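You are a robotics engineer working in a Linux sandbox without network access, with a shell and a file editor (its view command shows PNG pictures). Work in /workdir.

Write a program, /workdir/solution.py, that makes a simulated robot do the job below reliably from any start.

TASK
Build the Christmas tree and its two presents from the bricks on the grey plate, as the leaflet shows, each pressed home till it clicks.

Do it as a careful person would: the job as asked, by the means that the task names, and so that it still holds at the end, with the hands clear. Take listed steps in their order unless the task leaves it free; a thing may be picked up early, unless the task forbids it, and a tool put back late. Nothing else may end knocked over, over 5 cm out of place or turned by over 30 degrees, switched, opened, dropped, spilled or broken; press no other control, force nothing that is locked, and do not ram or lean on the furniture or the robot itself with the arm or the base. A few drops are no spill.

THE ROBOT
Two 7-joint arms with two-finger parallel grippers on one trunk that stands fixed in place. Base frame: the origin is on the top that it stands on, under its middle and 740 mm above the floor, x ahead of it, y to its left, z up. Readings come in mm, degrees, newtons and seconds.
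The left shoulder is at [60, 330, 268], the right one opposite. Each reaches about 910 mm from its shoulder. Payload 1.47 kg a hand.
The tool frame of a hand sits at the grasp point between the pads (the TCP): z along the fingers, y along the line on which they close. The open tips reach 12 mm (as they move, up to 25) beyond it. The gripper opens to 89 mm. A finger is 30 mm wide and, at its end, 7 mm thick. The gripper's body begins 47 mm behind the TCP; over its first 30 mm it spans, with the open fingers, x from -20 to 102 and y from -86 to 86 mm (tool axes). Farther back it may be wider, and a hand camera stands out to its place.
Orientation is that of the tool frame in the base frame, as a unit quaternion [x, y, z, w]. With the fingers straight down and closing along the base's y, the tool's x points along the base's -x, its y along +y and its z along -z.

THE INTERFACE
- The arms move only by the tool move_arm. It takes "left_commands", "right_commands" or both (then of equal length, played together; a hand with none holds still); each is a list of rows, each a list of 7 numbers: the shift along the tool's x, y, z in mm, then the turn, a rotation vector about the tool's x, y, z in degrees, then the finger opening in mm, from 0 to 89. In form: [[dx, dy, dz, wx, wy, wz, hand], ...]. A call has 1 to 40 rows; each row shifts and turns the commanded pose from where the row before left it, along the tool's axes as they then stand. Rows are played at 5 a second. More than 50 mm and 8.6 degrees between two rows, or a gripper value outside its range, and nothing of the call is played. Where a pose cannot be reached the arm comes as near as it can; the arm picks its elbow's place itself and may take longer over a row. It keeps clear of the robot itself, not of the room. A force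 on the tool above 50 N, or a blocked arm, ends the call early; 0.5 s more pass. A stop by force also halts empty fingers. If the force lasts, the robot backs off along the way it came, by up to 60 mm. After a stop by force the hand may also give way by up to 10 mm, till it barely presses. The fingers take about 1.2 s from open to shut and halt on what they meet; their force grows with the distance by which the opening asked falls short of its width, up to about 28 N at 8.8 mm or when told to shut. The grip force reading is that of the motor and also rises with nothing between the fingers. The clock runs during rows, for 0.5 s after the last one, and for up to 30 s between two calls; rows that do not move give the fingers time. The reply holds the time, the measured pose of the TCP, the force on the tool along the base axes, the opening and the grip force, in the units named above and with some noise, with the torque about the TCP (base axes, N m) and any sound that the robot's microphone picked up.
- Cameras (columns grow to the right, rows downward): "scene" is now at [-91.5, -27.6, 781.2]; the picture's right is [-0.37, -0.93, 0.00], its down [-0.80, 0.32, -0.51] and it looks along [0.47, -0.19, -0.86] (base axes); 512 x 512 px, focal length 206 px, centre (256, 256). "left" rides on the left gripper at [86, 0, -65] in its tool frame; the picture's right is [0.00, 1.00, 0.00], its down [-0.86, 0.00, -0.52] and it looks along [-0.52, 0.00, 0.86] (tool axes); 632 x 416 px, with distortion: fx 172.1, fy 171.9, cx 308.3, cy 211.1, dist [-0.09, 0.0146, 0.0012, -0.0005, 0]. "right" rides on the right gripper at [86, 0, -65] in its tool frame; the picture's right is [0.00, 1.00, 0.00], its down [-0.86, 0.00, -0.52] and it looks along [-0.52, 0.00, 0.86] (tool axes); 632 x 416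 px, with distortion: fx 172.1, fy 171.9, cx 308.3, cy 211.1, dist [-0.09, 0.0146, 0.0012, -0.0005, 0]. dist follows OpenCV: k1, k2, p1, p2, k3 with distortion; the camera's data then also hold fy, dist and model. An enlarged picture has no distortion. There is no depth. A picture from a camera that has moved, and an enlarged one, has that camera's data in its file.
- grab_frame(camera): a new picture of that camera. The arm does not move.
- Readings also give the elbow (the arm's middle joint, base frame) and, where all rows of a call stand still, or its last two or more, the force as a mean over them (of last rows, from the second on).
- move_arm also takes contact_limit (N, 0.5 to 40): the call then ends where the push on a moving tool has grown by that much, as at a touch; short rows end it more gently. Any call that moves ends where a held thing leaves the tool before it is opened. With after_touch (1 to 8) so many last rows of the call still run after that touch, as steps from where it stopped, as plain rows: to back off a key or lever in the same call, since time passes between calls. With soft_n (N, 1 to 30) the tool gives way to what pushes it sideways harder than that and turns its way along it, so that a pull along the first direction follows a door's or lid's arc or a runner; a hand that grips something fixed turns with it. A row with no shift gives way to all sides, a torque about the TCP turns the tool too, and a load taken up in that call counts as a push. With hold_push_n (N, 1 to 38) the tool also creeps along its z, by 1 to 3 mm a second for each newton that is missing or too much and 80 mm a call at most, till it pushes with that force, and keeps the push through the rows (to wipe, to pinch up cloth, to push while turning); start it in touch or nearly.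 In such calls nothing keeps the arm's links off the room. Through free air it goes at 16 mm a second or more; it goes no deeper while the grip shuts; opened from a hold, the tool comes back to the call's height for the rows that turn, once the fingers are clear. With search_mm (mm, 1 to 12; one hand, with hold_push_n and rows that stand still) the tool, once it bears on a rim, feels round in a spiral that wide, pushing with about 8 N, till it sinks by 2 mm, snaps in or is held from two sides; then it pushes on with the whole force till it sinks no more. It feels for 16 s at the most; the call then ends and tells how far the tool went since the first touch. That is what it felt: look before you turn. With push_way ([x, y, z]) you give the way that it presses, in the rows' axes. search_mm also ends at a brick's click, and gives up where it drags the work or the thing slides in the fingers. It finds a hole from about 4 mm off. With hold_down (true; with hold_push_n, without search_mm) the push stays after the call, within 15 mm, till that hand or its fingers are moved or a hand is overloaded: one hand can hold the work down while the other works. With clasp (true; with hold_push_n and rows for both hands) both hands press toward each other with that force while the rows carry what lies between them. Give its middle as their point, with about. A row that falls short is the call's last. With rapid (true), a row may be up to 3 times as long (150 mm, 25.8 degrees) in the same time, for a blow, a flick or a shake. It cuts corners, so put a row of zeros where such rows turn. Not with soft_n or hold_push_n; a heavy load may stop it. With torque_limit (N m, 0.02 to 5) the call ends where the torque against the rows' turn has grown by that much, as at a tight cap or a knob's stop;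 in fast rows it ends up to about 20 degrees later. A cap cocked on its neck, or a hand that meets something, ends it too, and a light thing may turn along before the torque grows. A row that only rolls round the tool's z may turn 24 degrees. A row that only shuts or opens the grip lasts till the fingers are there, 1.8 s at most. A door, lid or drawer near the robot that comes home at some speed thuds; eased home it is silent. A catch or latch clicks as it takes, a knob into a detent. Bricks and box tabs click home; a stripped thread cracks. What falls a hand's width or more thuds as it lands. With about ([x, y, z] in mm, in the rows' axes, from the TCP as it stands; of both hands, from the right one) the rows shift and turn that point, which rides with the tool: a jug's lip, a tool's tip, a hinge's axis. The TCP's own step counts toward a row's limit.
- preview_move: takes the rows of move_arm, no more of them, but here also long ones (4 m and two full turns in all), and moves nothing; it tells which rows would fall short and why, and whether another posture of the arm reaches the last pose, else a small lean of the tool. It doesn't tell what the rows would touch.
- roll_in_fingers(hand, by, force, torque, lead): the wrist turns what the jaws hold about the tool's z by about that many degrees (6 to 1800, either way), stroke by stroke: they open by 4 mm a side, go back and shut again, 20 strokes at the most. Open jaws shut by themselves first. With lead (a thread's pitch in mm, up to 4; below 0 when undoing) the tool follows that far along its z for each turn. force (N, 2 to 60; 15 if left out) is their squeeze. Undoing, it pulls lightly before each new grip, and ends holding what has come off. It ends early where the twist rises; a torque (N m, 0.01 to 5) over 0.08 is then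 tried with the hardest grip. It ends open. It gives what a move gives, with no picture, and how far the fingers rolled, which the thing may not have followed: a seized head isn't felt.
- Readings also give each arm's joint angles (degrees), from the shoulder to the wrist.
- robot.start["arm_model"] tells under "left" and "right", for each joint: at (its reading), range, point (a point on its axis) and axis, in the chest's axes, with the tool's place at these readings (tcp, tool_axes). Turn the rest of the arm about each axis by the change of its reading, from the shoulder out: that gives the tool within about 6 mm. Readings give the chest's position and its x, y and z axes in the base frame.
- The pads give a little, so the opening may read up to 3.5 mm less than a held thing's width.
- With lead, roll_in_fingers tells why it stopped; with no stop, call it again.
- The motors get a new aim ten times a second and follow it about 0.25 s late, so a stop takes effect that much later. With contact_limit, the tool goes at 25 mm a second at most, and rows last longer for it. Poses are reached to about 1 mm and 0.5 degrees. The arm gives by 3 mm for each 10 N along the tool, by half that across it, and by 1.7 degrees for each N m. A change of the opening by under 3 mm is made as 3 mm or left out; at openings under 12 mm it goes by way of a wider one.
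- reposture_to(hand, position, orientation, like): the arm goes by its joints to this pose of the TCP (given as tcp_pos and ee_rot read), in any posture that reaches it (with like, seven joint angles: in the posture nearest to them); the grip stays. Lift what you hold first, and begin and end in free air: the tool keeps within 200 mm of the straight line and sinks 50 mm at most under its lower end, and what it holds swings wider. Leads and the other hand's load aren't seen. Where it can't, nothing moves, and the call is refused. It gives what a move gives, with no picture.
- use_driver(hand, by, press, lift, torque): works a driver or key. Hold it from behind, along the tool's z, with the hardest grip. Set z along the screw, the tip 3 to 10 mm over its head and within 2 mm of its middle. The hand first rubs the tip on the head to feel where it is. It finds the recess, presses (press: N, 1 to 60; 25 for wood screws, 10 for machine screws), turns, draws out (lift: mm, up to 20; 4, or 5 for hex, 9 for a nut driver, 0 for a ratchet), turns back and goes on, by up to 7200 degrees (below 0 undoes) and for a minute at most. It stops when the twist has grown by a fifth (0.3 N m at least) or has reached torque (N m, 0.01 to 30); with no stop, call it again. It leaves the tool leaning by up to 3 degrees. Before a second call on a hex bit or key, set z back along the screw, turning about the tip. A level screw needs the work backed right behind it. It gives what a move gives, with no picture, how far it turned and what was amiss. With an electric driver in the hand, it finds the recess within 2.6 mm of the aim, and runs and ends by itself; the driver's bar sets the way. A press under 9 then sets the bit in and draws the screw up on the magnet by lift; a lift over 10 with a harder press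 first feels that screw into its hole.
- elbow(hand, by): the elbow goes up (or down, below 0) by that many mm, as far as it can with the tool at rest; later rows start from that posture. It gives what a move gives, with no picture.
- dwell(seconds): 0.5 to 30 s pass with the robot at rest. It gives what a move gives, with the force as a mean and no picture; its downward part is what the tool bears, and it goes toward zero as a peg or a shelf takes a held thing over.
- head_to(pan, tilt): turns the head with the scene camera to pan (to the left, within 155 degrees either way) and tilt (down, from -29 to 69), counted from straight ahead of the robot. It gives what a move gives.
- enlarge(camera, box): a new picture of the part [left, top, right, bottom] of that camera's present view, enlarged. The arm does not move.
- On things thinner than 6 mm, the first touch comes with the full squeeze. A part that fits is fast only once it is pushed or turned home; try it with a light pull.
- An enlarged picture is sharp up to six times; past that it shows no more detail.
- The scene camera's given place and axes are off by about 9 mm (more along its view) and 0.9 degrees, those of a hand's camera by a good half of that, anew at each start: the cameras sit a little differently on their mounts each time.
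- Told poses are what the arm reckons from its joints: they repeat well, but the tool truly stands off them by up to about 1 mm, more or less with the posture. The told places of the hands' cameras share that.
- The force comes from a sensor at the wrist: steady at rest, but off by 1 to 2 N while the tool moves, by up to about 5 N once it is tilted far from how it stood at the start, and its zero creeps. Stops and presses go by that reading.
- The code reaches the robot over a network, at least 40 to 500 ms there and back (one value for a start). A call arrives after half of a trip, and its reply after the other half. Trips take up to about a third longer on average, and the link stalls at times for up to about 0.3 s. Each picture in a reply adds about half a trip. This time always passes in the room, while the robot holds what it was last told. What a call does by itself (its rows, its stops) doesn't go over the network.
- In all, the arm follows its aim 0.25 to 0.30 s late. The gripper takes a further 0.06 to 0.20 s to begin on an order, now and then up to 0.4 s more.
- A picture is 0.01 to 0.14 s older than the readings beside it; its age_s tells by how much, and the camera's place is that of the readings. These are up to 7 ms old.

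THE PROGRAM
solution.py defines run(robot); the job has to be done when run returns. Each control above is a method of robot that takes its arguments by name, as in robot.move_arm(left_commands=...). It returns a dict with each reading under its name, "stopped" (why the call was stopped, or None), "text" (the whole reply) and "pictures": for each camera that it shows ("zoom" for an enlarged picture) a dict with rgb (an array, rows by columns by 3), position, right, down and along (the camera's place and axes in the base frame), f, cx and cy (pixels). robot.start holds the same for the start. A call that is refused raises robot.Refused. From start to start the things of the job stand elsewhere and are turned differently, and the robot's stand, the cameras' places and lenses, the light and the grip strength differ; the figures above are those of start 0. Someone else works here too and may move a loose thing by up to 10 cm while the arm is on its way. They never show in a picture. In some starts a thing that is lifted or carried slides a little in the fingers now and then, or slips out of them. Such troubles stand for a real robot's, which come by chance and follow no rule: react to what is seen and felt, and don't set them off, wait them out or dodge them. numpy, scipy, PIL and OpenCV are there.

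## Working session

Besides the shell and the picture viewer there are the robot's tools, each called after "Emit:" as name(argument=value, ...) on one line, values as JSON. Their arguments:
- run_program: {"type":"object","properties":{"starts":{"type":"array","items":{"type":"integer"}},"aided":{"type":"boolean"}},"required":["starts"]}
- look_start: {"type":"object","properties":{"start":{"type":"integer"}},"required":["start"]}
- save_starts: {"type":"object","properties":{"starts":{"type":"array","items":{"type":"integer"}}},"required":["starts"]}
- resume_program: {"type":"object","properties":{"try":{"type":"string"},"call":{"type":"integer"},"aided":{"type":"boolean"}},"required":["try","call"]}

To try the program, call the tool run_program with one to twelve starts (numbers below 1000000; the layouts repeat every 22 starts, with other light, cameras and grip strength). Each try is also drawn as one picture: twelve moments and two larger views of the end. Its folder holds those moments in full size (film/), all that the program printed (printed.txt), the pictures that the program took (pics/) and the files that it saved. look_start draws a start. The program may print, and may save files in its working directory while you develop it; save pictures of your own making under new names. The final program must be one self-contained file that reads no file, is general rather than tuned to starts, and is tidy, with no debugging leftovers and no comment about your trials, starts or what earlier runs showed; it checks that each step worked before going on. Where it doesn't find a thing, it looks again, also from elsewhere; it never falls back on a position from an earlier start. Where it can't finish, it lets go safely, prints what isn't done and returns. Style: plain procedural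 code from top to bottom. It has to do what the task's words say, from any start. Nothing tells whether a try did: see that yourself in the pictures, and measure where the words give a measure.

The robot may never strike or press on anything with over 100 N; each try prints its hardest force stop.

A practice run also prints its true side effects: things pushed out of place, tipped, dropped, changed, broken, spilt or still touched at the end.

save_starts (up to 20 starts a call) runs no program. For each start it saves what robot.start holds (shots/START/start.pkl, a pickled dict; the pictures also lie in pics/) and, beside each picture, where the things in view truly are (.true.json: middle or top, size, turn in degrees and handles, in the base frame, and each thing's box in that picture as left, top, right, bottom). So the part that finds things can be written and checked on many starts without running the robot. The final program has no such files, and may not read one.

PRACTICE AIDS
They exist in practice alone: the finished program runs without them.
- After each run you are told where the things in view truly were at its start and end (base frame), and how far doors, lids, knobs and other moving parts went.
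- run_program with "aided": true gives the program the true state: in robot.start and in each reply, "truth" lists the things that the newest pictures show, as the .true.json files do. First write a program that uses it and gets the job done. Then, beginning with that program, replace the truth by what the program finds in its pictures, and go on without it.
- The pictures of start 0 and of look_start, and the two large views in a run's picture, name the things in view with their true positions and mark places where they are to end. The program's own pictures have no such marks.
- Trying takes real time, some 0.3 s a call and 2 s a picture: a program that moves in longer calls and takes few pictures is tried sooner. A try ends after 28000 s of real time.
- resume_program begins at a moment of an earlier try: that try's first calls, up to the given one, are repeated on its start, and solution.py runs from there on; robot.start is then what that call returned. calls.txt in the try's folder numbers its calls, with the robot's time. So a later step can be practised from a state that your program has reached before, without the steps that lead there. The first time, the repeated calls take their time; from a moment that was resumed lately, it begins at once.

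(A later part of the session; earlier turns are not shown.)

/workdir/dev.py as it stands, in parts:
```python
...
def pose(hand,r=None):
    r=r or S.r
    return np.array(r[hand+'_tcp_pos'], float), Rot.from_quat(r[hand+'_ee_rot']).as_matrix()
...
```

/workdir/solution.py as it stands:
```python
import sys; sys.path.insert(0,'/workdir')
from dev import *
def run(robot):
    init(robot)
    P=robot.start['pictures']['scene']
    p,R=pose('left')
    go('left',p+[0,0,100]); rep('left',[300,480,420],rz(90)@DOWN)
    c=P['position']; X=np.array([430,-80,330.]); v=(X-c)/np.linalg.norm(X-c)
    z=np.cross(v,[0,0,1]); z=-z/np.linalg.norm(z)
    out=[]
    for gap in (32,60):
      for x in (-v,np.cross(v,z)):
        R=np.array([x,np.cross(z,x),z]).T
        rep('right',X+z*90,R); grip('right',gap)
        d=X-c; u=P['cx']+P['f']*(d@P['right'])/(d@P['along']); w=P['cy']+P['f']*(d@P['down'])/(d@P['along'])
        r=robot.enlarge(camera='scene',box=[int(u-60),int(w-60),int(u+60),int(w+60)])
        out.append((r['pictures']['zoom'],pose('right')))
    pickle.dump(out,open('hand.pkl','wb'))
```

View /workdir/tmp/a.png

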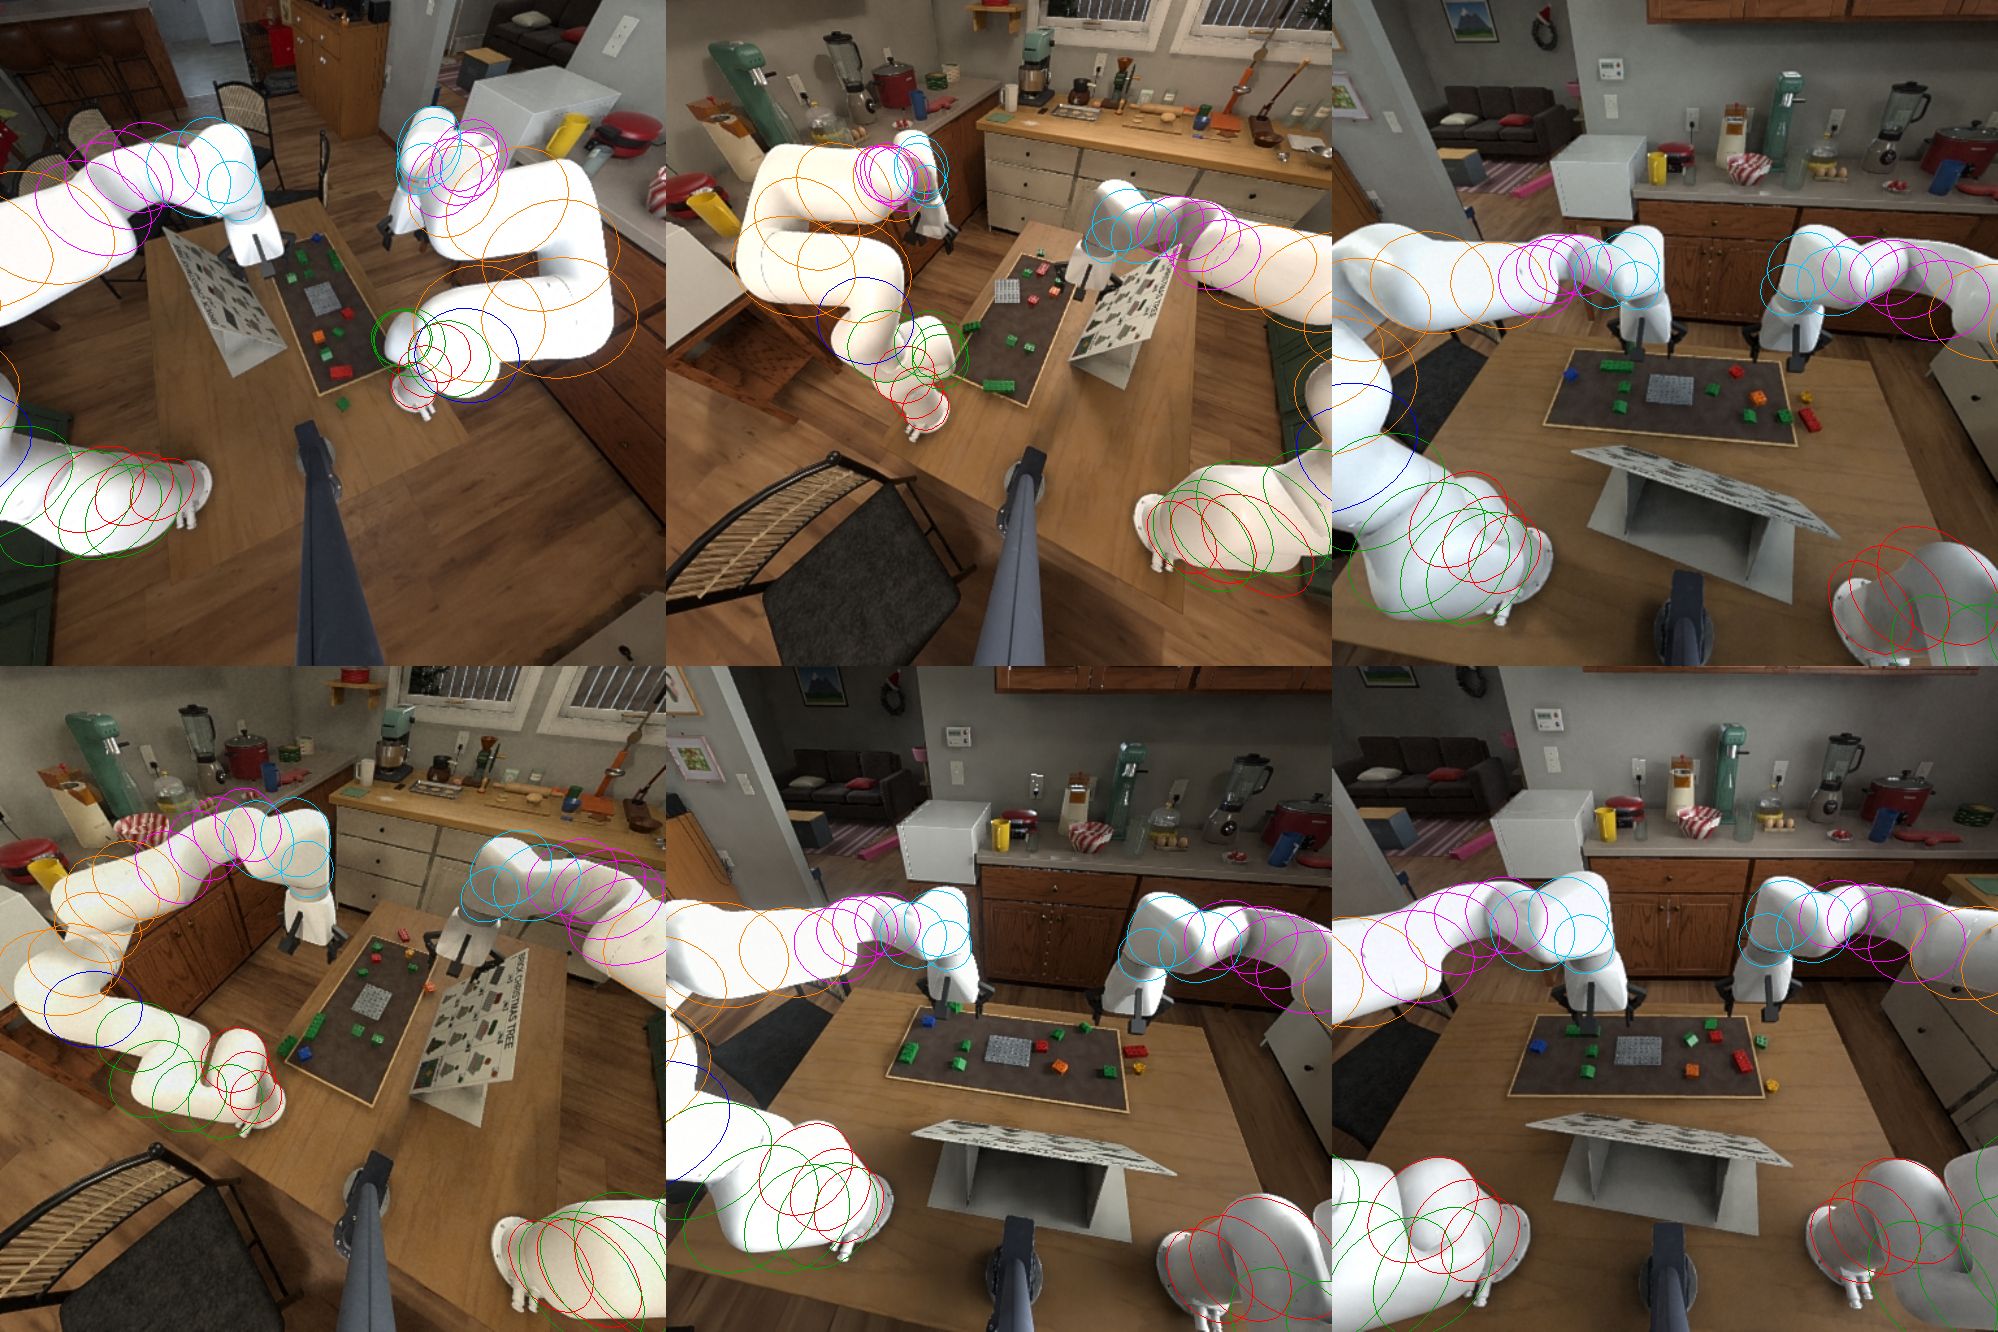

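```bash
mkdir -p /workdir/src; cd /workdir/src; cat > 00_head.py <<'EOF'
"""Build the brick Christmas tree and its two presents on the grey plate.

Lengths are in mm and angles in degrees. A pose is a 4 x 4 matrix. A brick's frame sits in the middle
of its underside, with z toward the studs and x along its length (down the slope of a sloped brick).
"""
import itertools
from types import SimpleNamespace

import cv2
import numpy as np
from scipy.optimize import least_squares
from scipy.spatial import ConvexHull
from scipy.spatial.transform import Rotation

# ---------------------------------------------------------------- the job

PITCH, HEIGHT, STUD, PLATE_HEIGHT = 16.0, 19.2, 4.2, 6.4
BOARD = (660.0, 285.0, 10.0)

# Studs along x and y, and the turn after which the part looks the same again.
KINDS = {"plate": (8, 6, 180), "2x6": (6, 2, 180), "2x4": (4, 2, 180),
         "2x2": (2, 2, 90), "round": (2, 2, 90), "slope": (2, 2, 360)}

# The leaflet's steps in their order: colour, kind, x, y on the plate, layer, turn.
STEPS = [("red", "2x4", 0, 16, 0, 0),
         ("green", "2x6", 0, 16, 1, 0),
         ("orange", "2x2", 0, 16, 2, 0),
         ("green", "slope", 32, 16, 2, 0),
         ("green", "slope", -32, 16, 2, 180),
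         ("green", "2x4", 0, 16, 3, 0),
         ("green", "slope", 16, 16, 4, 0),
         ("green", "slope", -16, 16, 4, 180),
         ("green", "2x2", 0, 16, 5, 0),
         ("yellow", "round", 0, 16, 6, 0),
         ("red", "2x2", 48, -32, 0, 0),
         ("blue", "2x2", -48, -32, 0, 0)]

HANDS = ("left", "right")

# What the program knows: the last readings, the cameras' corrections and where things are.
world = SimpleNamespace()


class Trouble(Exception):
    """A step did not work out as planned."""


EOF
cat > 10_geom.py <<'EOF'
# ---------------------------------------------------------------- poses and shapes

def shift(x=0.0, y=0.0, z=0.0):
    T = np.eye(4)
    T[:3, 3] = x, y, z
    return T


def turn(x=0.0, y=0.0, z=0.0):
    """The pose that turns about this rotation vector."""
    T = np.eye(4)
    T[:3, :3] = Rotation.from_rotvec([x, y, z], degrees=True).as_matrix()
    return T


def inverse(T):
    return np.linalg.inv(T)


def apply(T, points):
    return np.asarray(points, float) @ T[:3, :3].T + T[:3, 3]


def twist(T):
    """A pose as six numbers: its shift and its rotation vector."""
    return np.r_[T[:3, 3], Rotation.from_matrix(T[:3, :3]).as_rotvec(degrees=True)]


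def untwist(v):
    return shift(*v[:3]) @ turn(*v[3:])


def heading(T):
    return np.degrees(np.arctan2(T[1, 0] - T[0, 1], T[0, 0] + T[1, 1]))


def tilt(T):
    return np.degrees(np.arccos(np.clip(T[2, 2], -1, 1)))


def apart(A, B):
    """The level distance between two poses."""
    return np.linalg.norm(A[:2, 3] - B[:2, 3])


FINGERS_DOWN = turn(x=180)


def box(x0, x1, y0, y1, z0, z1):
    return np.array(list(itertools.product((x0, x1), (y0, y1), (z0, z1))), float)


def circle(radius, z, count):
    a = (np.arange(count) + 0.5) * 2 * np.pi / count
    return np.c_[radius * np.cos(a), radius * np.sin(a), np.full(count, z)]


def solid(corners, grow=0.0):
    """A convex body as a stack of one: ten planes, each negative on the inside."""
    planes = np.unique(np.round(ConvexHull(corners).equations, 5) + 0.0, axis=0)
    return np.resize(planes - [0, 0, 0, grow], (1, 10, 4))


def column(x, y, radius, z0, z1):
    return solid(np.r_[circle(radius, z0, 8), circle(radius, z1, 8)] + [x, y, 0])


def moved(T, solids):
    return solids @ inverse(T)


def make_shape(kind):
    """A part's visible edges (points and directions), its corners, and its body and studs as solids."""
    nx, ny, _ = KINDS[kind]
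    a, b = nx * PITCH / 2 - 0.1, ny * PITCH / 2 - 0.1
    top = PLATE_HEIGHT if kind == "plate" else HEIGHT
    studs = [np.array([(i - (nx - 1) / 2) * PITCH, (j - (ny - 1) / 2) * PITCH, 0])
             for i in range(1 if kind == "slope" else nx) for j in range(ny)]
    if kind == "round":
        corners = np.r_[circle(a, 0, 24), circle(a, top, 24)]
        body = column(0, 0, a, 0, top)
        loops, lines = [circle(a, 0, 40), circle(a, top, 40)], []
    else:
        profile = [(-a, 0), (a, 0), (a, top), (-a, top)]
        if kind == "slope":
            profile[2:3] = [(a, SLOPE_LIP), (0, top)]
        near, far = (np.array([(x, y, z) for x, z in profile]) for y in (-b, b))
        corners = np.r_[near, far]
        body = solid(corners)
        loops = []
        lines = [*zip(near, far), *zip(near, np.roll(near, 1, 0)), *zip(far, np.roll(far, 1, 0))]
    for stud in studs:
        loops += [circle(HOLE_RADIUS, top + STUD, 12) + stud, circle(STUD_RADIUS, top + STUD_RIM, 10) + stud]
    points = list(loops)
    ways = [np.roll(loop, -1, 0) - np.roll(loop, 1, 0) for loop in loops]
    for p, q in lines:
        count = max(2, round(np.linalg.norm(q - p) / 2))
        points.append(p + (q - p) * np.linspace(0, 1, count + 2)[1:-1, None])
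        ways.append(np.tile(q - p, (count, 1)))
    ways = np.concatenate(ways)
    tips = np.concatenate([circle(STUD_RADIUS, top + STUD, 6) + stud for stud in studs])
    outline = np.r_[corners, tips]
    solids = np.concatenate([body] + [column(s[0], s[1], STUD_RADIUS, top - 2, top + STUD_RIM) for s in studs])
    return SimpleNamespace(points=np.concatenate(points), ways=ways / np.linalg.norm(ways, axis=1)[:, None],
                           corners=outline[ConvexHull(outline).vertices], solids=solids,
                           block=solid(box(-a, a, -b, b, 0, top + STUD)), half=np.array([a, b]))


HOLE_RADIUS, STUD_RADIUS, STUD_RIM, SLOPE_LIP = 3.0, 4.7, 3.7, 5.0
SHAPES = {kind: make_shape(kind) for kind in KINDS}

# The leaflet: a leaning card and the stand behind it. Its y points away from the reader.
CARD = np.array([(x, y, z) for x in (-210, 210) for y, z in ((-96, 0), (-90, 0), (48, 265), (54, 262))], float)
STAND = np.array([(x, y, z) for x in (-150, 150) for y, z in ((-90, 0), (96, 0), (20, 210))], float)


def seat(step):
    """Where a step's brick belongs, in the plate's frame."""
    _, _, x, y, layer, angle = step
    return shift(x, y, PLATE_HEIGHT + layer * HEIGHT) @ turn(z=angle)


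def build_parts():
    """The plate and what is built on it, as kinds and poses in the plate's frame."""
    return [("plate", np.eye(4))] + [(step[1], seat(step)) for step in world.built]


EOF
cat > 20_arm.py <<'EOF'
# ---------------------------------------------------------------- the arms' kinematics and room

SHOULDERS = {"left": np.array([60.0, 330, 268]), "right": np.array([60.0, -330, 268])}
MIRROR = {"left": -1, "right": 1}
LINKS = np.array([(0, 0, 0), (0, 0, 293), (52.5, 0, 0), (-77.5, 0, 342.5), (0, 0, 0), (-76, 0, 97), (0, 0, 149.8)])
LOWEST = np.array([-120, -90, -100, 12, -170, -88, -168.0])
HIGHEST = np.array([120, 100, 100, 173, 170, 140, 168.0])

# Spheres that cover the right arm: the link, the middle in that link's frame, the radius.
ARM_SPHERES = np.array([(1, 0, 80, 0, 56), (1, 0, 85, 60, 54), (1, 0, 70, 120, 58), (1, 0, 10, 165, 58),
                        (2, 15, 0, -58, 60), (3, 0, 0, 0, 62), (3, 0, -70, 0, 60), (3, -35, -75, 55, 56),
                        (3, -70, -45, 110, 58), (3, -77, 0, 160, 52), (4, 0, 0, -130, 48), (4, 0, -35, -80, 48),
                        (4, 0, -60, -40, 48), (4, 0, -55, 0, 52), (5, 0, 5, 0, 52), (5, -60, 0, 10, 56),
                        (5, -76, 0, 65, 46)], float)


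def forward(hand, joints):
    """For each row of joint angles: the tool's pose, and the joints' places and axes and the links' axes."""
    q = np.radians(np.atleast_2d(joints))
    R = np.tile(np.eye(3), (len(q), 1, 1))
    p = np.tile(SHOULDERS[hand], (len(q), 1))
    places, axes, frames = [], [], []
    for i, link in enumerate(LINKS):
        axis = np.array([0, 1, 0]) if i % 2 else np.array([0, 0, MIRROR[hand]])
        places.append(p)
        axes.append(R @ axis)
        R = R @ Rotation.from_rotvec(q[:, i, None] * axis).as_matrix()
        frames.append(R)
        p = p + R @ link
    T = np.tile(np.eye(4), (len(q), 1, 1))
    T[:, :3, :3], T[:, :3, 3] = R * [-1, -1, 1], p
    return T, np.stack(places, 1), np.stack(axes, 1), np.stack(frames, 1)


def solve_joints(hand, goals, joints, rounds=30):
    """Joint angles near the given ones for each goal pose, and whether they reach it."""
    q = np.array(np.atleast_2d(joints), float)
    ease = np.array([1, 1, 0.3, 1, 1, 1, 1])
    for _ in range(rounds):
        T, places, axes, _ = forward(hand, q)
        miss = np.c_[(goals[..., :3, 3] - T[:, :3, 3]) / 300,
                     Rotation.from_matrix(goals[..., :3, :3] @ T[:, :3, :3].transpose(0, 2, 1)).as_rotvec()]
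        size = np.linalg.norm(miss, axis=1)
        if size.max() < 1e-4:
            break
        miss /= np.maximum(1, size / 0.4)[:, None]
        free = ease * np.where((q <= LOWEST) | (q >= HIGHEST), 0.1, 1)
        J = np.concatenate([np.cross(axes, T[:, None, :3, 3] - places) / 300, axes], 2) * free[..., None]
        step = J @ np.linalg.solve(J.transpose(0, 2, 1) @ J + 5e-4 * np.eye(6), miss[..., None])
        q = np.clip(q + np.degrees(free * step[..., 0]), LOWEST, HIGHEST)
    return q, size < 2e-3


def postures(hand, goals):
    """An elbow-up posture for each goal pose, and whether it reaches it."""
    goals = np.asarray(goals).reshape(-1, 4, 4)
    wrist = goals[:, :3, 3] - 247 * goals[:, :3, 2] - SHOULDERS[hand]
    q = np.tile([0, 10, 0, 115, 0, 55, 0.0], (len(goals), 1))
    q[:, 0] = MIRROR[hand] * np.degrees(np.arctan2(wrist[:, 1], wrist[:, 0]))
    roll = inverse(forward(hand, q)[0]) @ goals
    q[:, 6] = MIRROR[hand] * np.degrees(np.arctan2(roll[:, 1, 0] - roll[:, 0, 1], roll[:, 0, 0] + roll[:, 1, 1]))
    return solve_joints(hand, goals, np.clip(q, LOWEST, HIGHEST))


def tip_reach(gap):
    """How far the finger tips stand beyond the tool point at this opening."""
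    return np.sqrt(55 ** 2 - (gap / 2 - 9.5) ** 2) - 30


def hand_spheres(gap):
    """Spheres (x, y, z, radius) that cover the fingers, the gripper's body and its camera."""
    y, z = gap / 2, tip_reach(gap)
    finger = [(x, y + dy, z - dz, 0) for x in (-16, -8, 0, 8, 16) for dy in (0, 7) for dz in (0, 14)]
    finger += [(x, y + 14, z - 10, 0) for x in (-7, 7)] + [(x, y + 4, z - 30, 4) for x in (-12, 12)]
    finger += [(0, y + 12, z - 46, 13), (0, y + 26, z - 60, 11), (0, y * 0.7 + 44, z - 72, 12),
               (0, 32, -70, 27), (0, 22, -105, 34), (0, 12, -148, 44)]
    body = [(0, 0, -70, 27), (94, 0, -80, 20), (65, 0, -105, 10), (-45, 0, -103, 24)]
    return np.r_[finger, np.multiply(finger, [1, -1, 1, 1]), body]


def arm_spheres(hand, joints):
    _, places, _, frames = forward(hand, joints)
    link = ARM_SPHERES[:, 0].astype(int)
    middles = ARM_SPHERES[:, 1:4] * [1, MIRROR[hand], 1]
    return places[:, link] + np.einsum("nsij,sj->nsi", frames[:, link], middles), ARM_SPHERES[:, 4]


def depth_outside(points, solids):
    """How far each point lies outside the nearest solid."""
    planes = solids.reshape(-1, 4)
    outside = points @ planes[:, :3].T + planes[:, 3]
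    return outside.reshape(*points.shape[:-1], *solids.shape[:2]).max(-1).min(-1)


def obstacles(without=None):
    """Everything that a hand has to keep clear of, as solids."""
    solids = [solid(box(-2000, 2000, -2000, 2000, -500, 0)), column(-45, 0, 105, 0, 900)]
    solids += [column(x, y, 78, 0, 335) for x, y, _ in SHOULDERS.values()]
    solids += [moved(world.leaflet, solid(part, 10)) for part in (CARD, STAND)]
    solids.append(moved(world.board, solid(box(-0.5, 0.5, -0.5, 0.5, 0, 1) * BOARD)))
    solids += [moved(world.plate @ T, SHAPES[kind].block) for kind, T in build_parts()]
    solids += [moved(b.pose, SHAPES[b.kind].block) for b in world.loose if b is not without]
    return np.concatenate(solids)


def hand_room(tools, spheres, solids):
    """The free room around the hand at each of these poses of the tool."""
    tools = np.asarray(tools).reshape(-1, 4, 4)
    middles = spheres[:, :3] @ tools[:, :3, :3].transpose(0, 2, 1) + tools[:, None, :3, 3]
    return (depth_outside(middles, solids) - spheres[:, 3]).min(1)


def arm_room(hand, joints):
    """The free room between the arm's links and the leaflet, the table's things and the other arm."""
    middles, radii = arm_spheres(hand, joints)
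    solids = [solid(box(-2000, 2000, -2000, 2000, -500, 40)), column(-45, 0, 105, 0, 900)]
    solids += [moved(world.leaflet, solid(part)) for part in (CARD, STAND)]
    solids += [moved(world.plate @ T, SHAPES[kind].block) for kind, T in build_parts()]
    room = depth_outside(middles, np.concatenate(solids)) - radii
    room[:, :2] += 25  # the shoulder only turns on the spot and needs less margin
    other = HANDS[hand == "left"]
    theirs, their_radii = arm_spheres(other, joint_angles(other))
    theirs = np.r_[theirs[0], apply(tool_pose(other), [(0, 0, -110), (30, 0, -40)])]
    between = np.linalg.norm(middles[:, :, None] - theirs, axis=3) - radii[:, None] - np.r_[their_radii, 70, 90]
    return np.minimum(room.min(1), between.min((1, 2)) - 25)


def carried_spheres(hand):
    """The hand's spheres as it is now, with those of the brick that it holds."""
    spheres = hand_spheres(world.state[hand + "_finger_gap"])
    held = world.held[hand]
    if held:
        a, b = SHAPES[held.kind].half
        points = [(x, y, 0) for x in np.linspace(-a, a, 7) for y in (-b, 0, b)]
        spheres = np.r_[spheres, np.c_[apply(held.grip, points), np.zeros(len(points))]]
    return spheres


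def plan_path(hand, goal):
    """Postures to pass through on the way to this one, with the arm raised as far as needed."""
    start = joint_angles(hand)
    spheres, solids = carried_spheres(hand), obstacles()
    best = None
    for up_start, up_goal in sorted(itertools.product((0, 5, 10, 18, 30, 45), repeat=2), key=sum):
        stops = [start]
        for q, up in ((start, up_start), (goal, up_goal)):
            if up:
                stops.append(np.clip(q - np.multiply(up, [0, 0.6, 0, 0.6, 0, -0.6, 0]), LOWEST, HIGHEST))
        stops.append(goal)
        q = np.concatenate([np.linspace(a, b, int(abs(b - a).max() / 3) + 2) for a, b in zip(stops, stops[1:])])
        room = np.minimum(hand_room(forward(hand, q)[0], spheres, solids), arm_room(hand, q) - 10)
        spare = room.min() - min(15, room[0] - 2, room[-1] - 2)
        if spare >= 0:
            return stops[1:]
        if room.min() > 2 and (best is None or room.min() > best[0]):
            best = room.min(), stops[1:]
    if best is None:
        raise Trouble("there is no clear way for the arm")
    return best[1]


EOF
cat > 30_move.py <<'EOF'
# ---------------------------------------------------------------- moving

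def tool_pose(hand):
    T = shift(*world.state[hand + "_tcp_pos"])
    T[:3, :3] = Rotation.from_quat(world.state[hand + "_ee_rot"]).as_matrix()
    return T


def joint_angles(hand):
    return np.array(world.state[hand + "_joint angles"], float)


def play(hand, rows, **options):
    """Play rows of shifts and turns at the hand's present opening."""
    rows = [[float(v) for v in row] + [float(world.gap[hand])] for row in rows]
    world.state = world.robot.move_arm(**{hand + "_commands": rows}, **options)
    return world.state["stopped"]


def rows_between(start, goal, step=25):
    """Rows that take the tool along a straight line."""
    way = twist(inverse(start) @ goal)
    count = int(max(np.linalg.norm(way[:3]) / step, np.linalg.norm(way[3:]) / 6)) + 1
    return [np.r_[turn(*(-way[3:] * i / count))[:3, :3] @ way[:3], way[3:]] / count for i in range(count)]


def move_straight(hand, goal, step=25, **options):
    return play(hand, rows_between(tool_pose(hand), goal, step), **options)


def set_gap(hand, gap):
    world.gap[hand] = gap
    play(hand, [np.zeros(6)])


def swing(hand, goal):
    """Go to a posture by the joints, in legs so short that the tool stays near a straight line."""
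    start = joint_angles(hand)
    way = forward(hand, np.linspace(start, goal, 9))[0]
    places = way[:, :3, 3]
    stray = np.linalg.norm(places - np.linspace(places[0], places[-1], 9), axis=1).max()
    if stray > 110 or places[:, 2].min() < min(places[0, 2], places[-1, 2]) - 25:
        swing(hand, (start + goal) / 2)
        swing(hand, goal)
        return
    try:
        world.state = world.robot.reposture_to(
            hand=hand, position=places[-1].tolist(), like=goal.tolist(),
            orientation=Rotation.from_matrix(way[-1, :3, :3]).as_quat().tolist())
    except world.robot.Refused as refusal:
        raise Trouble(f"the arm refused a move: {refusal}")
    if world.state["stopped"] or np.linalg.norm(tool_pose(hand)[:3, 3] - places[-1]) > 8:
        raise Trouble(f"the arm did not arrive: {world.state['stopped']}")


def travel(hand, goal):
    """Take the arm to a posture along a clear path."""
    for stop in plan_path(hand, goal):
        swing(hand, stop)


EOF
cat > ../build.py <<'EOF'
import sys,glob,os
def build(parts,out):
    txt=''.join(open(p).read() for p in parts)
    open(out,'w').write(txt.rstrip()+'\n')
if __name__=='__main__':
    os.chdir('/workdir')
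    core=sorted(glob.glob('src/[0-9]*.py'))
    build(core,'core.py')
    build(core+sys.argv[1:],'solution.py')
EOF
cd ..; cat > truthw.py <<'EOF'


# ---- development only: world from the truth
import pickle
np.set_printoptions(precision=2, suppress=True, linewidth=170)
NAMES={'two-by-four':'2x4','two-by-six':'2x6','sloped':'slope','round':'round','two-by-two':'2x2'}
def kind_of(name):
    return next(v for k,v in NAMES.items() if k in name)
def world_from_truth(things):
    world.loose=[]
    for t in things:
        T=shift(t['centre'][0],t['centre'][1],t['foot_top_z'][0])@turn(z=t['yaw'])
        if 'leaflet' in t['name']: world.leaflet=T
        elif 'board' in t['name']: world.board=T
        elif 'plate' in t['name']: world.plate=T
        else: world.loose.append(SimpleNamespace(colour=t['name'].split()[0],kind=kind_of(t['name']),pose=shift(*t['centre'])@turn(z=t['yaw'])@shift(z=-11.7),tilt=t['tilt']))
    if (inverse(world.leaflet)@world.board)[1,3]>0: world.leaflet=world.leaflet@turn(z=180)
EOF
cat > collect.py <<'EOF'
def pixel(cam,X):
    P=world.robot.start['pictures'][cam]
    T=tool_pose(cam)@shift(86.5,0,-64)@turn(-24.35,-24.35,87.58)
    uv,_=cv2.projectPoints(apply(inverse(T),X).reshape(-1,3),np.zeros(3),np.zeros(3),np.array([[P['f'],0,P['cx']],[0,P['fy'],P['cy']],[0,0,1]]),P['dist'])
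    return uv.reshape(-1,2)
def run(robot):
    world.robot=robot; world.state=robot.start; world.built=[]; world.held={h:None for h in HANDS}; world.gap={h:89 for h in HANDS}
    truth=robot.start['truth']; world_from_truth(truth); log=[]
    def keep(tag,r,hand=None):
        log.append(dict(tag=tag,pic=list(r['pictures'].values())[0],hand=hand,state={k:v for k,v in world.state.items() if k not in('pictures','arm_model')},truth=r.get('truth')))
    def zoom(hand,X,tag,minw=106):
        uv=pixel(hand,X); lo,hi=uv.min(0),uv.max(0); c=(lo+hi)/2; w=max(minw,hi[0]-lo[0],(hi[1]-lo[1])*632/416); h=w*416/632
        b=[max(0,c[0]-w/2),max(0,c[1]-h/2),min(632,c[0]+w/2),min(416,c[1]+h/2)]
        try: keep(tag,robot.enlarge(camera=hand,box=[int(v) for v in b]),hand)
        except robot.Refused as e: print(tag,b,e)
    rows={h:[[0,0,-(430-tool_pose(h)[2,3])/6,0,0,0,89]]*6 for h in HANDS}
    world.state=robot.move_arm(left_commands=rows['left'],right_commands=rows['right'])
    keep('scene_up',robot.grab_frame(camera='scene'))
    keep('scene_up_zoom',robot.enlarge(camera='scene',box=[96,110,416,430]))
    for h in HANDS:
        try: travel(h,np.array([10,-25,0,95,0,110,0.]))
        except Trouble as e: print(h,e)
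    keep('scene_park',robot.enlarge(camera='scene',box=[96,110,416,430]))
    hand=min(HANDS,key=lambda h:np.linalg.norm(SHOULDERS[h][:2]-world.plate[:2,3]))
    side=-np.sign((inverse(world.board)@world.leaflet)[1,3])
    G=world.board@shift(0,side*50,300)@turn(z=90*side)@FINGERS_DOWN
    q,ok=postures(hand,G); print(q,ok); travel(hand,q[0])
    keep('wide',robot.grab_frame(camera=hand),hand)
    for x0,x1 in ((-470,20),(-20,470)): zoom(hand,apply(world.board,box(x0,x1,-230,230,10,10)),'half')
    zoom(hand,apply(world.plate,box(-100,100,-80,80,0,0)),'plate_far')
    for b in world.loose: zoom(hand,b.pose[None,:3,3],'brick')
    for yaw,pitch in ((0,0),(70,15),(-70,15)):
        a=np.degrees(np.arctan2(*(world.plate[1::-1,3]-SHOULDERS[hand][1::-1])))
        G=shift(*world.plate[:3,3])@turn(z=a+yaw)@FINGERS_DOWN@turn(y=pitch)@shift(0,0,-130)
        q,ok=postures(hand,G)
        try:
            travel(hand,q[0]); zoom(hand,apply(world.plate,box(-72,72,-56,56,5,5)),'plate')
        except Trouble as e: print(e)
    pickle.dump(dict(truth=truth,log=log,start=robot.start['pictures']),open('data.pkl','wb'))
EOF
python3 build.py truthw.py collect.py; cat > tmp/t1.py <<'EOF'
import sys,json,time; sys.path.insert(0,'/workdir')
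from solution import *
def load(s):
    th={}
    for c in ['scene','left','right']:
        for t in json.load(open(f'/workdir/shots/{s}/pics/000_{c}.true.json'))['things']: th[(t['name'],tuple(t['centre']))]=t
    world.state=pickle.load(open(f'/workdir/shots/{s}/start.pkl','rb')); world_from_truth(th.values()); world.built=[]; world.held={h:None for h in HANDS}
if __name__=='__main__':
  for s in range(22):
    load(s)
    for h in HANDS:
        q=joint_angles(h); t=time.time()
        try: p=len(plan_path(h,np.array([10,-25,0,95,0,110,0.])))
        except Trouble as e: p=e
        print(s,h,q,forward(h,q)[0][0,:3,3]-tool_pose(h)[:3,3],arm_room(h,q),arm_room(h,[10,-25,0,95,0,110,0.]),hand_room(tool_pose(h),hand_spheres(89),obstacles()),p,round(time.time()-t,2))
  print(forward('left',[10,-25,0,95,0,110,0.])[0])
EOF
python3 tmp/t1.py
```

```text
0 left [  43.2    3.     5.1   98.3   -0.2   78.8 -131.6] [0.39 0.31 0.3 ] [108.43] [114.86] [103.9] 1 0.02
0 right [-47.8 -33.4  26.3 133.9  14.5  77.1 151.3] [ 0.06  0.01 -0.02] [64.99] [114.86] [132.74] 1 0.01
1 left [  32.7   17.7   13.7   95.4   -4.5   67.5 -132.5] [ 0.06  0.47 -0.34] [96.38] [114.86] [106.45] 1 0.01
1 right [-59.9 -18.   23.8 112.6   7.2  83.9 142.1] [ 0.34 -0.04  0.53] [118.42] [114.86] [223.95] 1 0.01
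2 left [-49.3 -13.2  25.2 120.2   5.9  71.9 153.5] [-0.23 -0.   -0.64] [130.51] [114.86] [223.59] 1 0.01
2 right [  21.8   14.    23.2   95.8   -5.7   71.4 -133.8] [-0.08  0.18  0.02] [99.68] [114.86] [98.05] 1 0.01
3 left [  40.2   -7.4  -12.   121.8   -1.6   65.5 -151. ] [ 0.3   0.4  -0.34] [103.2] [89.73] [152.92] 1 0.01
3 right [  83.2  -19.4  -51.4  122.1  -15.8   71.  -141.3] [-0.31 -0.26 -0.15] [107.67] [28.02] [198.43] 1 0.01
4 left [  30.1   10.7   11.8   96.    -2.3   73.5 -137.6] [0.18 0.45 0.09] [96.07] [114.86] [95.73] 1 0.01
4 right [-55.8 -20.2  17.  115.3   5.9  84.1 139.7] [-0.14 -0.11  0.11] [114.55] [114.86] [213.91] 1 0.01
5 left [  31.6   -6.6    9.9  108.1    1.2   78.4 -138.8] [-0.16  0.28 -0.03] [109.35] [114.86] [80.13] 1 0.01
5 right [-58.9 -54.1  29.9 146.5  24.   84.3 137.1] [ 0.28  0.3  -0.04] [-22.9] [114.86] [65.43] 1 0.01
6 left [-54.8 -36.9  30.  130.2  17.7  83.1 147.8] [0.13 0.26 0.18] [41.82] [114.86] [127.18] 1 0.01
6 right [  24.9    5.7   12.7  106.3   -1.3   68.2 -142. ] [-0.48  0.32 -0.3 ] [74.85] [114.86] [40.24] 1 0.01
7 left [  44.1    2.8    4.2  101.4   -0.3   75.7 -131.5] [-0.24 -0.03  0.1 ] [113.77] [107.05] [132.52] 1 0.01
7 right [-65.3 -20.9  36.6 119.   12.6  78.3 146.8] [-0.02  0.   -0.26] [98.72] [114.86] [205.55] 1 0.01
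8 left [  62.4  -53.1  -34.5  129.9  -27.1   96.9 -143.6] [-0.14  0.26  0.06] [164.93] [114.86] [92.84] 1 0.01
8 right [  28.8   10.1   13.    91.1   -2.3   79.2 -137.9] [-0.1  -0.3  -0.15] [103.51] [114.86] [104.] 1 0.01
9 left [  35.    12.5    7.9   82.7   -1.7   85.  -137.2] [-0.54 -0.26  0.11] [98.8] [86.09] [136.35] 1 0.01
9 right [-73.3 -20.9  47.7 126.3  16.4  68.9 146.5] [ 0.19 -0.11 -0.02] [98.54] [114.86] [206.37] 1 0.01
10 left [  27.9    5.2   10.    96.8   -0.9   78.1 -142. ] [-0.6  -0.36 -0.14] [105.55] [114.86] [79.02] 1 0.01
10 right [-59.2 -24.7  43.9 124.5  17.4  74.5 157.2] [ 0.3  -0.02  0.25] [76.71] [114.86] [201.34] 1 0.01
11 left [  43.3    2.5    4.7   99.    -0.2   78.5 -132. ] [ 0.06 -0.07  0.06] [109.79] [114.86] [139.51] 1 0.01
11 right [-72.8 -20.5  40.7 114.9  13.6  81.3 144. ] [ 0.34  0.83 -0.07] [101.66] [114.86] [217.26] 1 0.01
12 left [  32.1    9.     8.5   89.5   -1.3   81.5 -139.4] [-0.14 -0.36  0.71] [66.41] [41.68] [232.99] 1 0.01
12 right [-23.8 -16.   -1.  124.8  -0.3  71.2 155.3] [-0.28 -0.35  0.09] [16.78] [57.05] [208.57] 1 0.01
13 left [  46.7  -41.7  -27.6  132.5  -18.    86.1 -153.4] [-0.28 -0.16 -0.29] [147.13] [114.86] [110.24] 1 0.01
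13 right [  27.9    0.1    5.5  111.3    0.    68.6 -146.7] [-0.17  0.13 -0.  ] [78.27] [114.86] [10.35] 2 0.02
14 left [  38.1  -17.9  -15.4  129.2   -5.    68.2 -154.8] [-0.29 -0.08 -0.24] [64.66] [33.82] [178.39] 1 0.01
14 right [  82.7  -23.3  -51.   123.2  -18.8   72.9 -140.2] [ 0.31 -0.49  0.25] [97.68] [41.5] [188.2] 1 0.01
15 left [-57.1 -21.2  35.7 123.7  12.7  74.2 153.1] [-0.   -0.5   0.38] [98.76] [114.86] [191.64] 1 0.01
15 right [  27.2    4.9   10.3   95.9   -0.9   79.4 -142.3] [ 0.22 -0.32 -0.11] [108.05] [114.86] [86.09] 1 0.01
16 left [  37.2  -22.8  -15.7  122.8   -6.1   79.3 -156.1] [0.24 0.22 0.16] [67.32] [47.05] [168.34] 1 0.01
16 right [  83.1  -21.   -50.5  120.2  -16.7   74.2 -140.8] [0.21 0.06 0.34] [129.51] [78.91] [168.03] 1 0.01
17 left [  17.8   15.5   21.    93.7   -5.8   72.  -140.1] [-0.21  0.45 -0.52] [104.98] [114.86] [83.17] 1 0.01
17 right [-73.9 -19.   42.4 127.4  13.8  67.5 141.4] [ 0.11  0.59 -0.24] [106.74] [114.86] [203.17] 1 0.01
18 left [  37.7   12.7    4.7   80.7   -1.    86.7 -137.7] [-0.19  0.32 -0.06] [103.47] [114.86] [130.57] 1 0.01
18 right [-61.9 -35.7  30.6 137.7  18.   74.8 139. ] [-0.01  0.03 -0.02] [39.95] [114.86] [143.9] 1 0.01
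19 left [  54.2  -22.4  -17.6  125.2   -6.8   76.3 -140.5] [-0.1  -0.15  0.12] [117.75] [79.29] [123.82] 1 0.01
19 right [  82.1  -25.7  -50.7  124.4  -20.4   73.5 -139.5] [ 0.22 -0.11  0.37] [120.98] [44.75] [195.88] 1 0.01
20 left [  72.9  -54.3  -49.   129.   -37.6   92.7 -142.9] [ 0.07 -0.34 -0.21] [178.47] [114.86] [147.6] 1 0.01
20 right [  30.     2.1    5.1   94.6   -0.2   83.3 -144.9] [ 0.12 -0.79  0.06] [112.17] [114.86] [70.43] 1 0.01
21 left [  41.4   17.3    3.5   95.4   -1.2   67.4 -134.7] [0.74 0.59 0.19] [98.89] [114.86] [116.55] 1 0.01
21 right [-62.7 -25.5  36.4 123.4  15.2  78.  147.6] [ 0.1   0.59 -0.03] [78.51] [114.86] [179.14] 1 0.01
[[[  0.98  -0.17   0.   350.61]
  [ -0.17  -0.98  -0.   278.76]
  [  0.    -0.    -1.   498.9 ]
  [  0.     0.     0.     1.  ]]]
```

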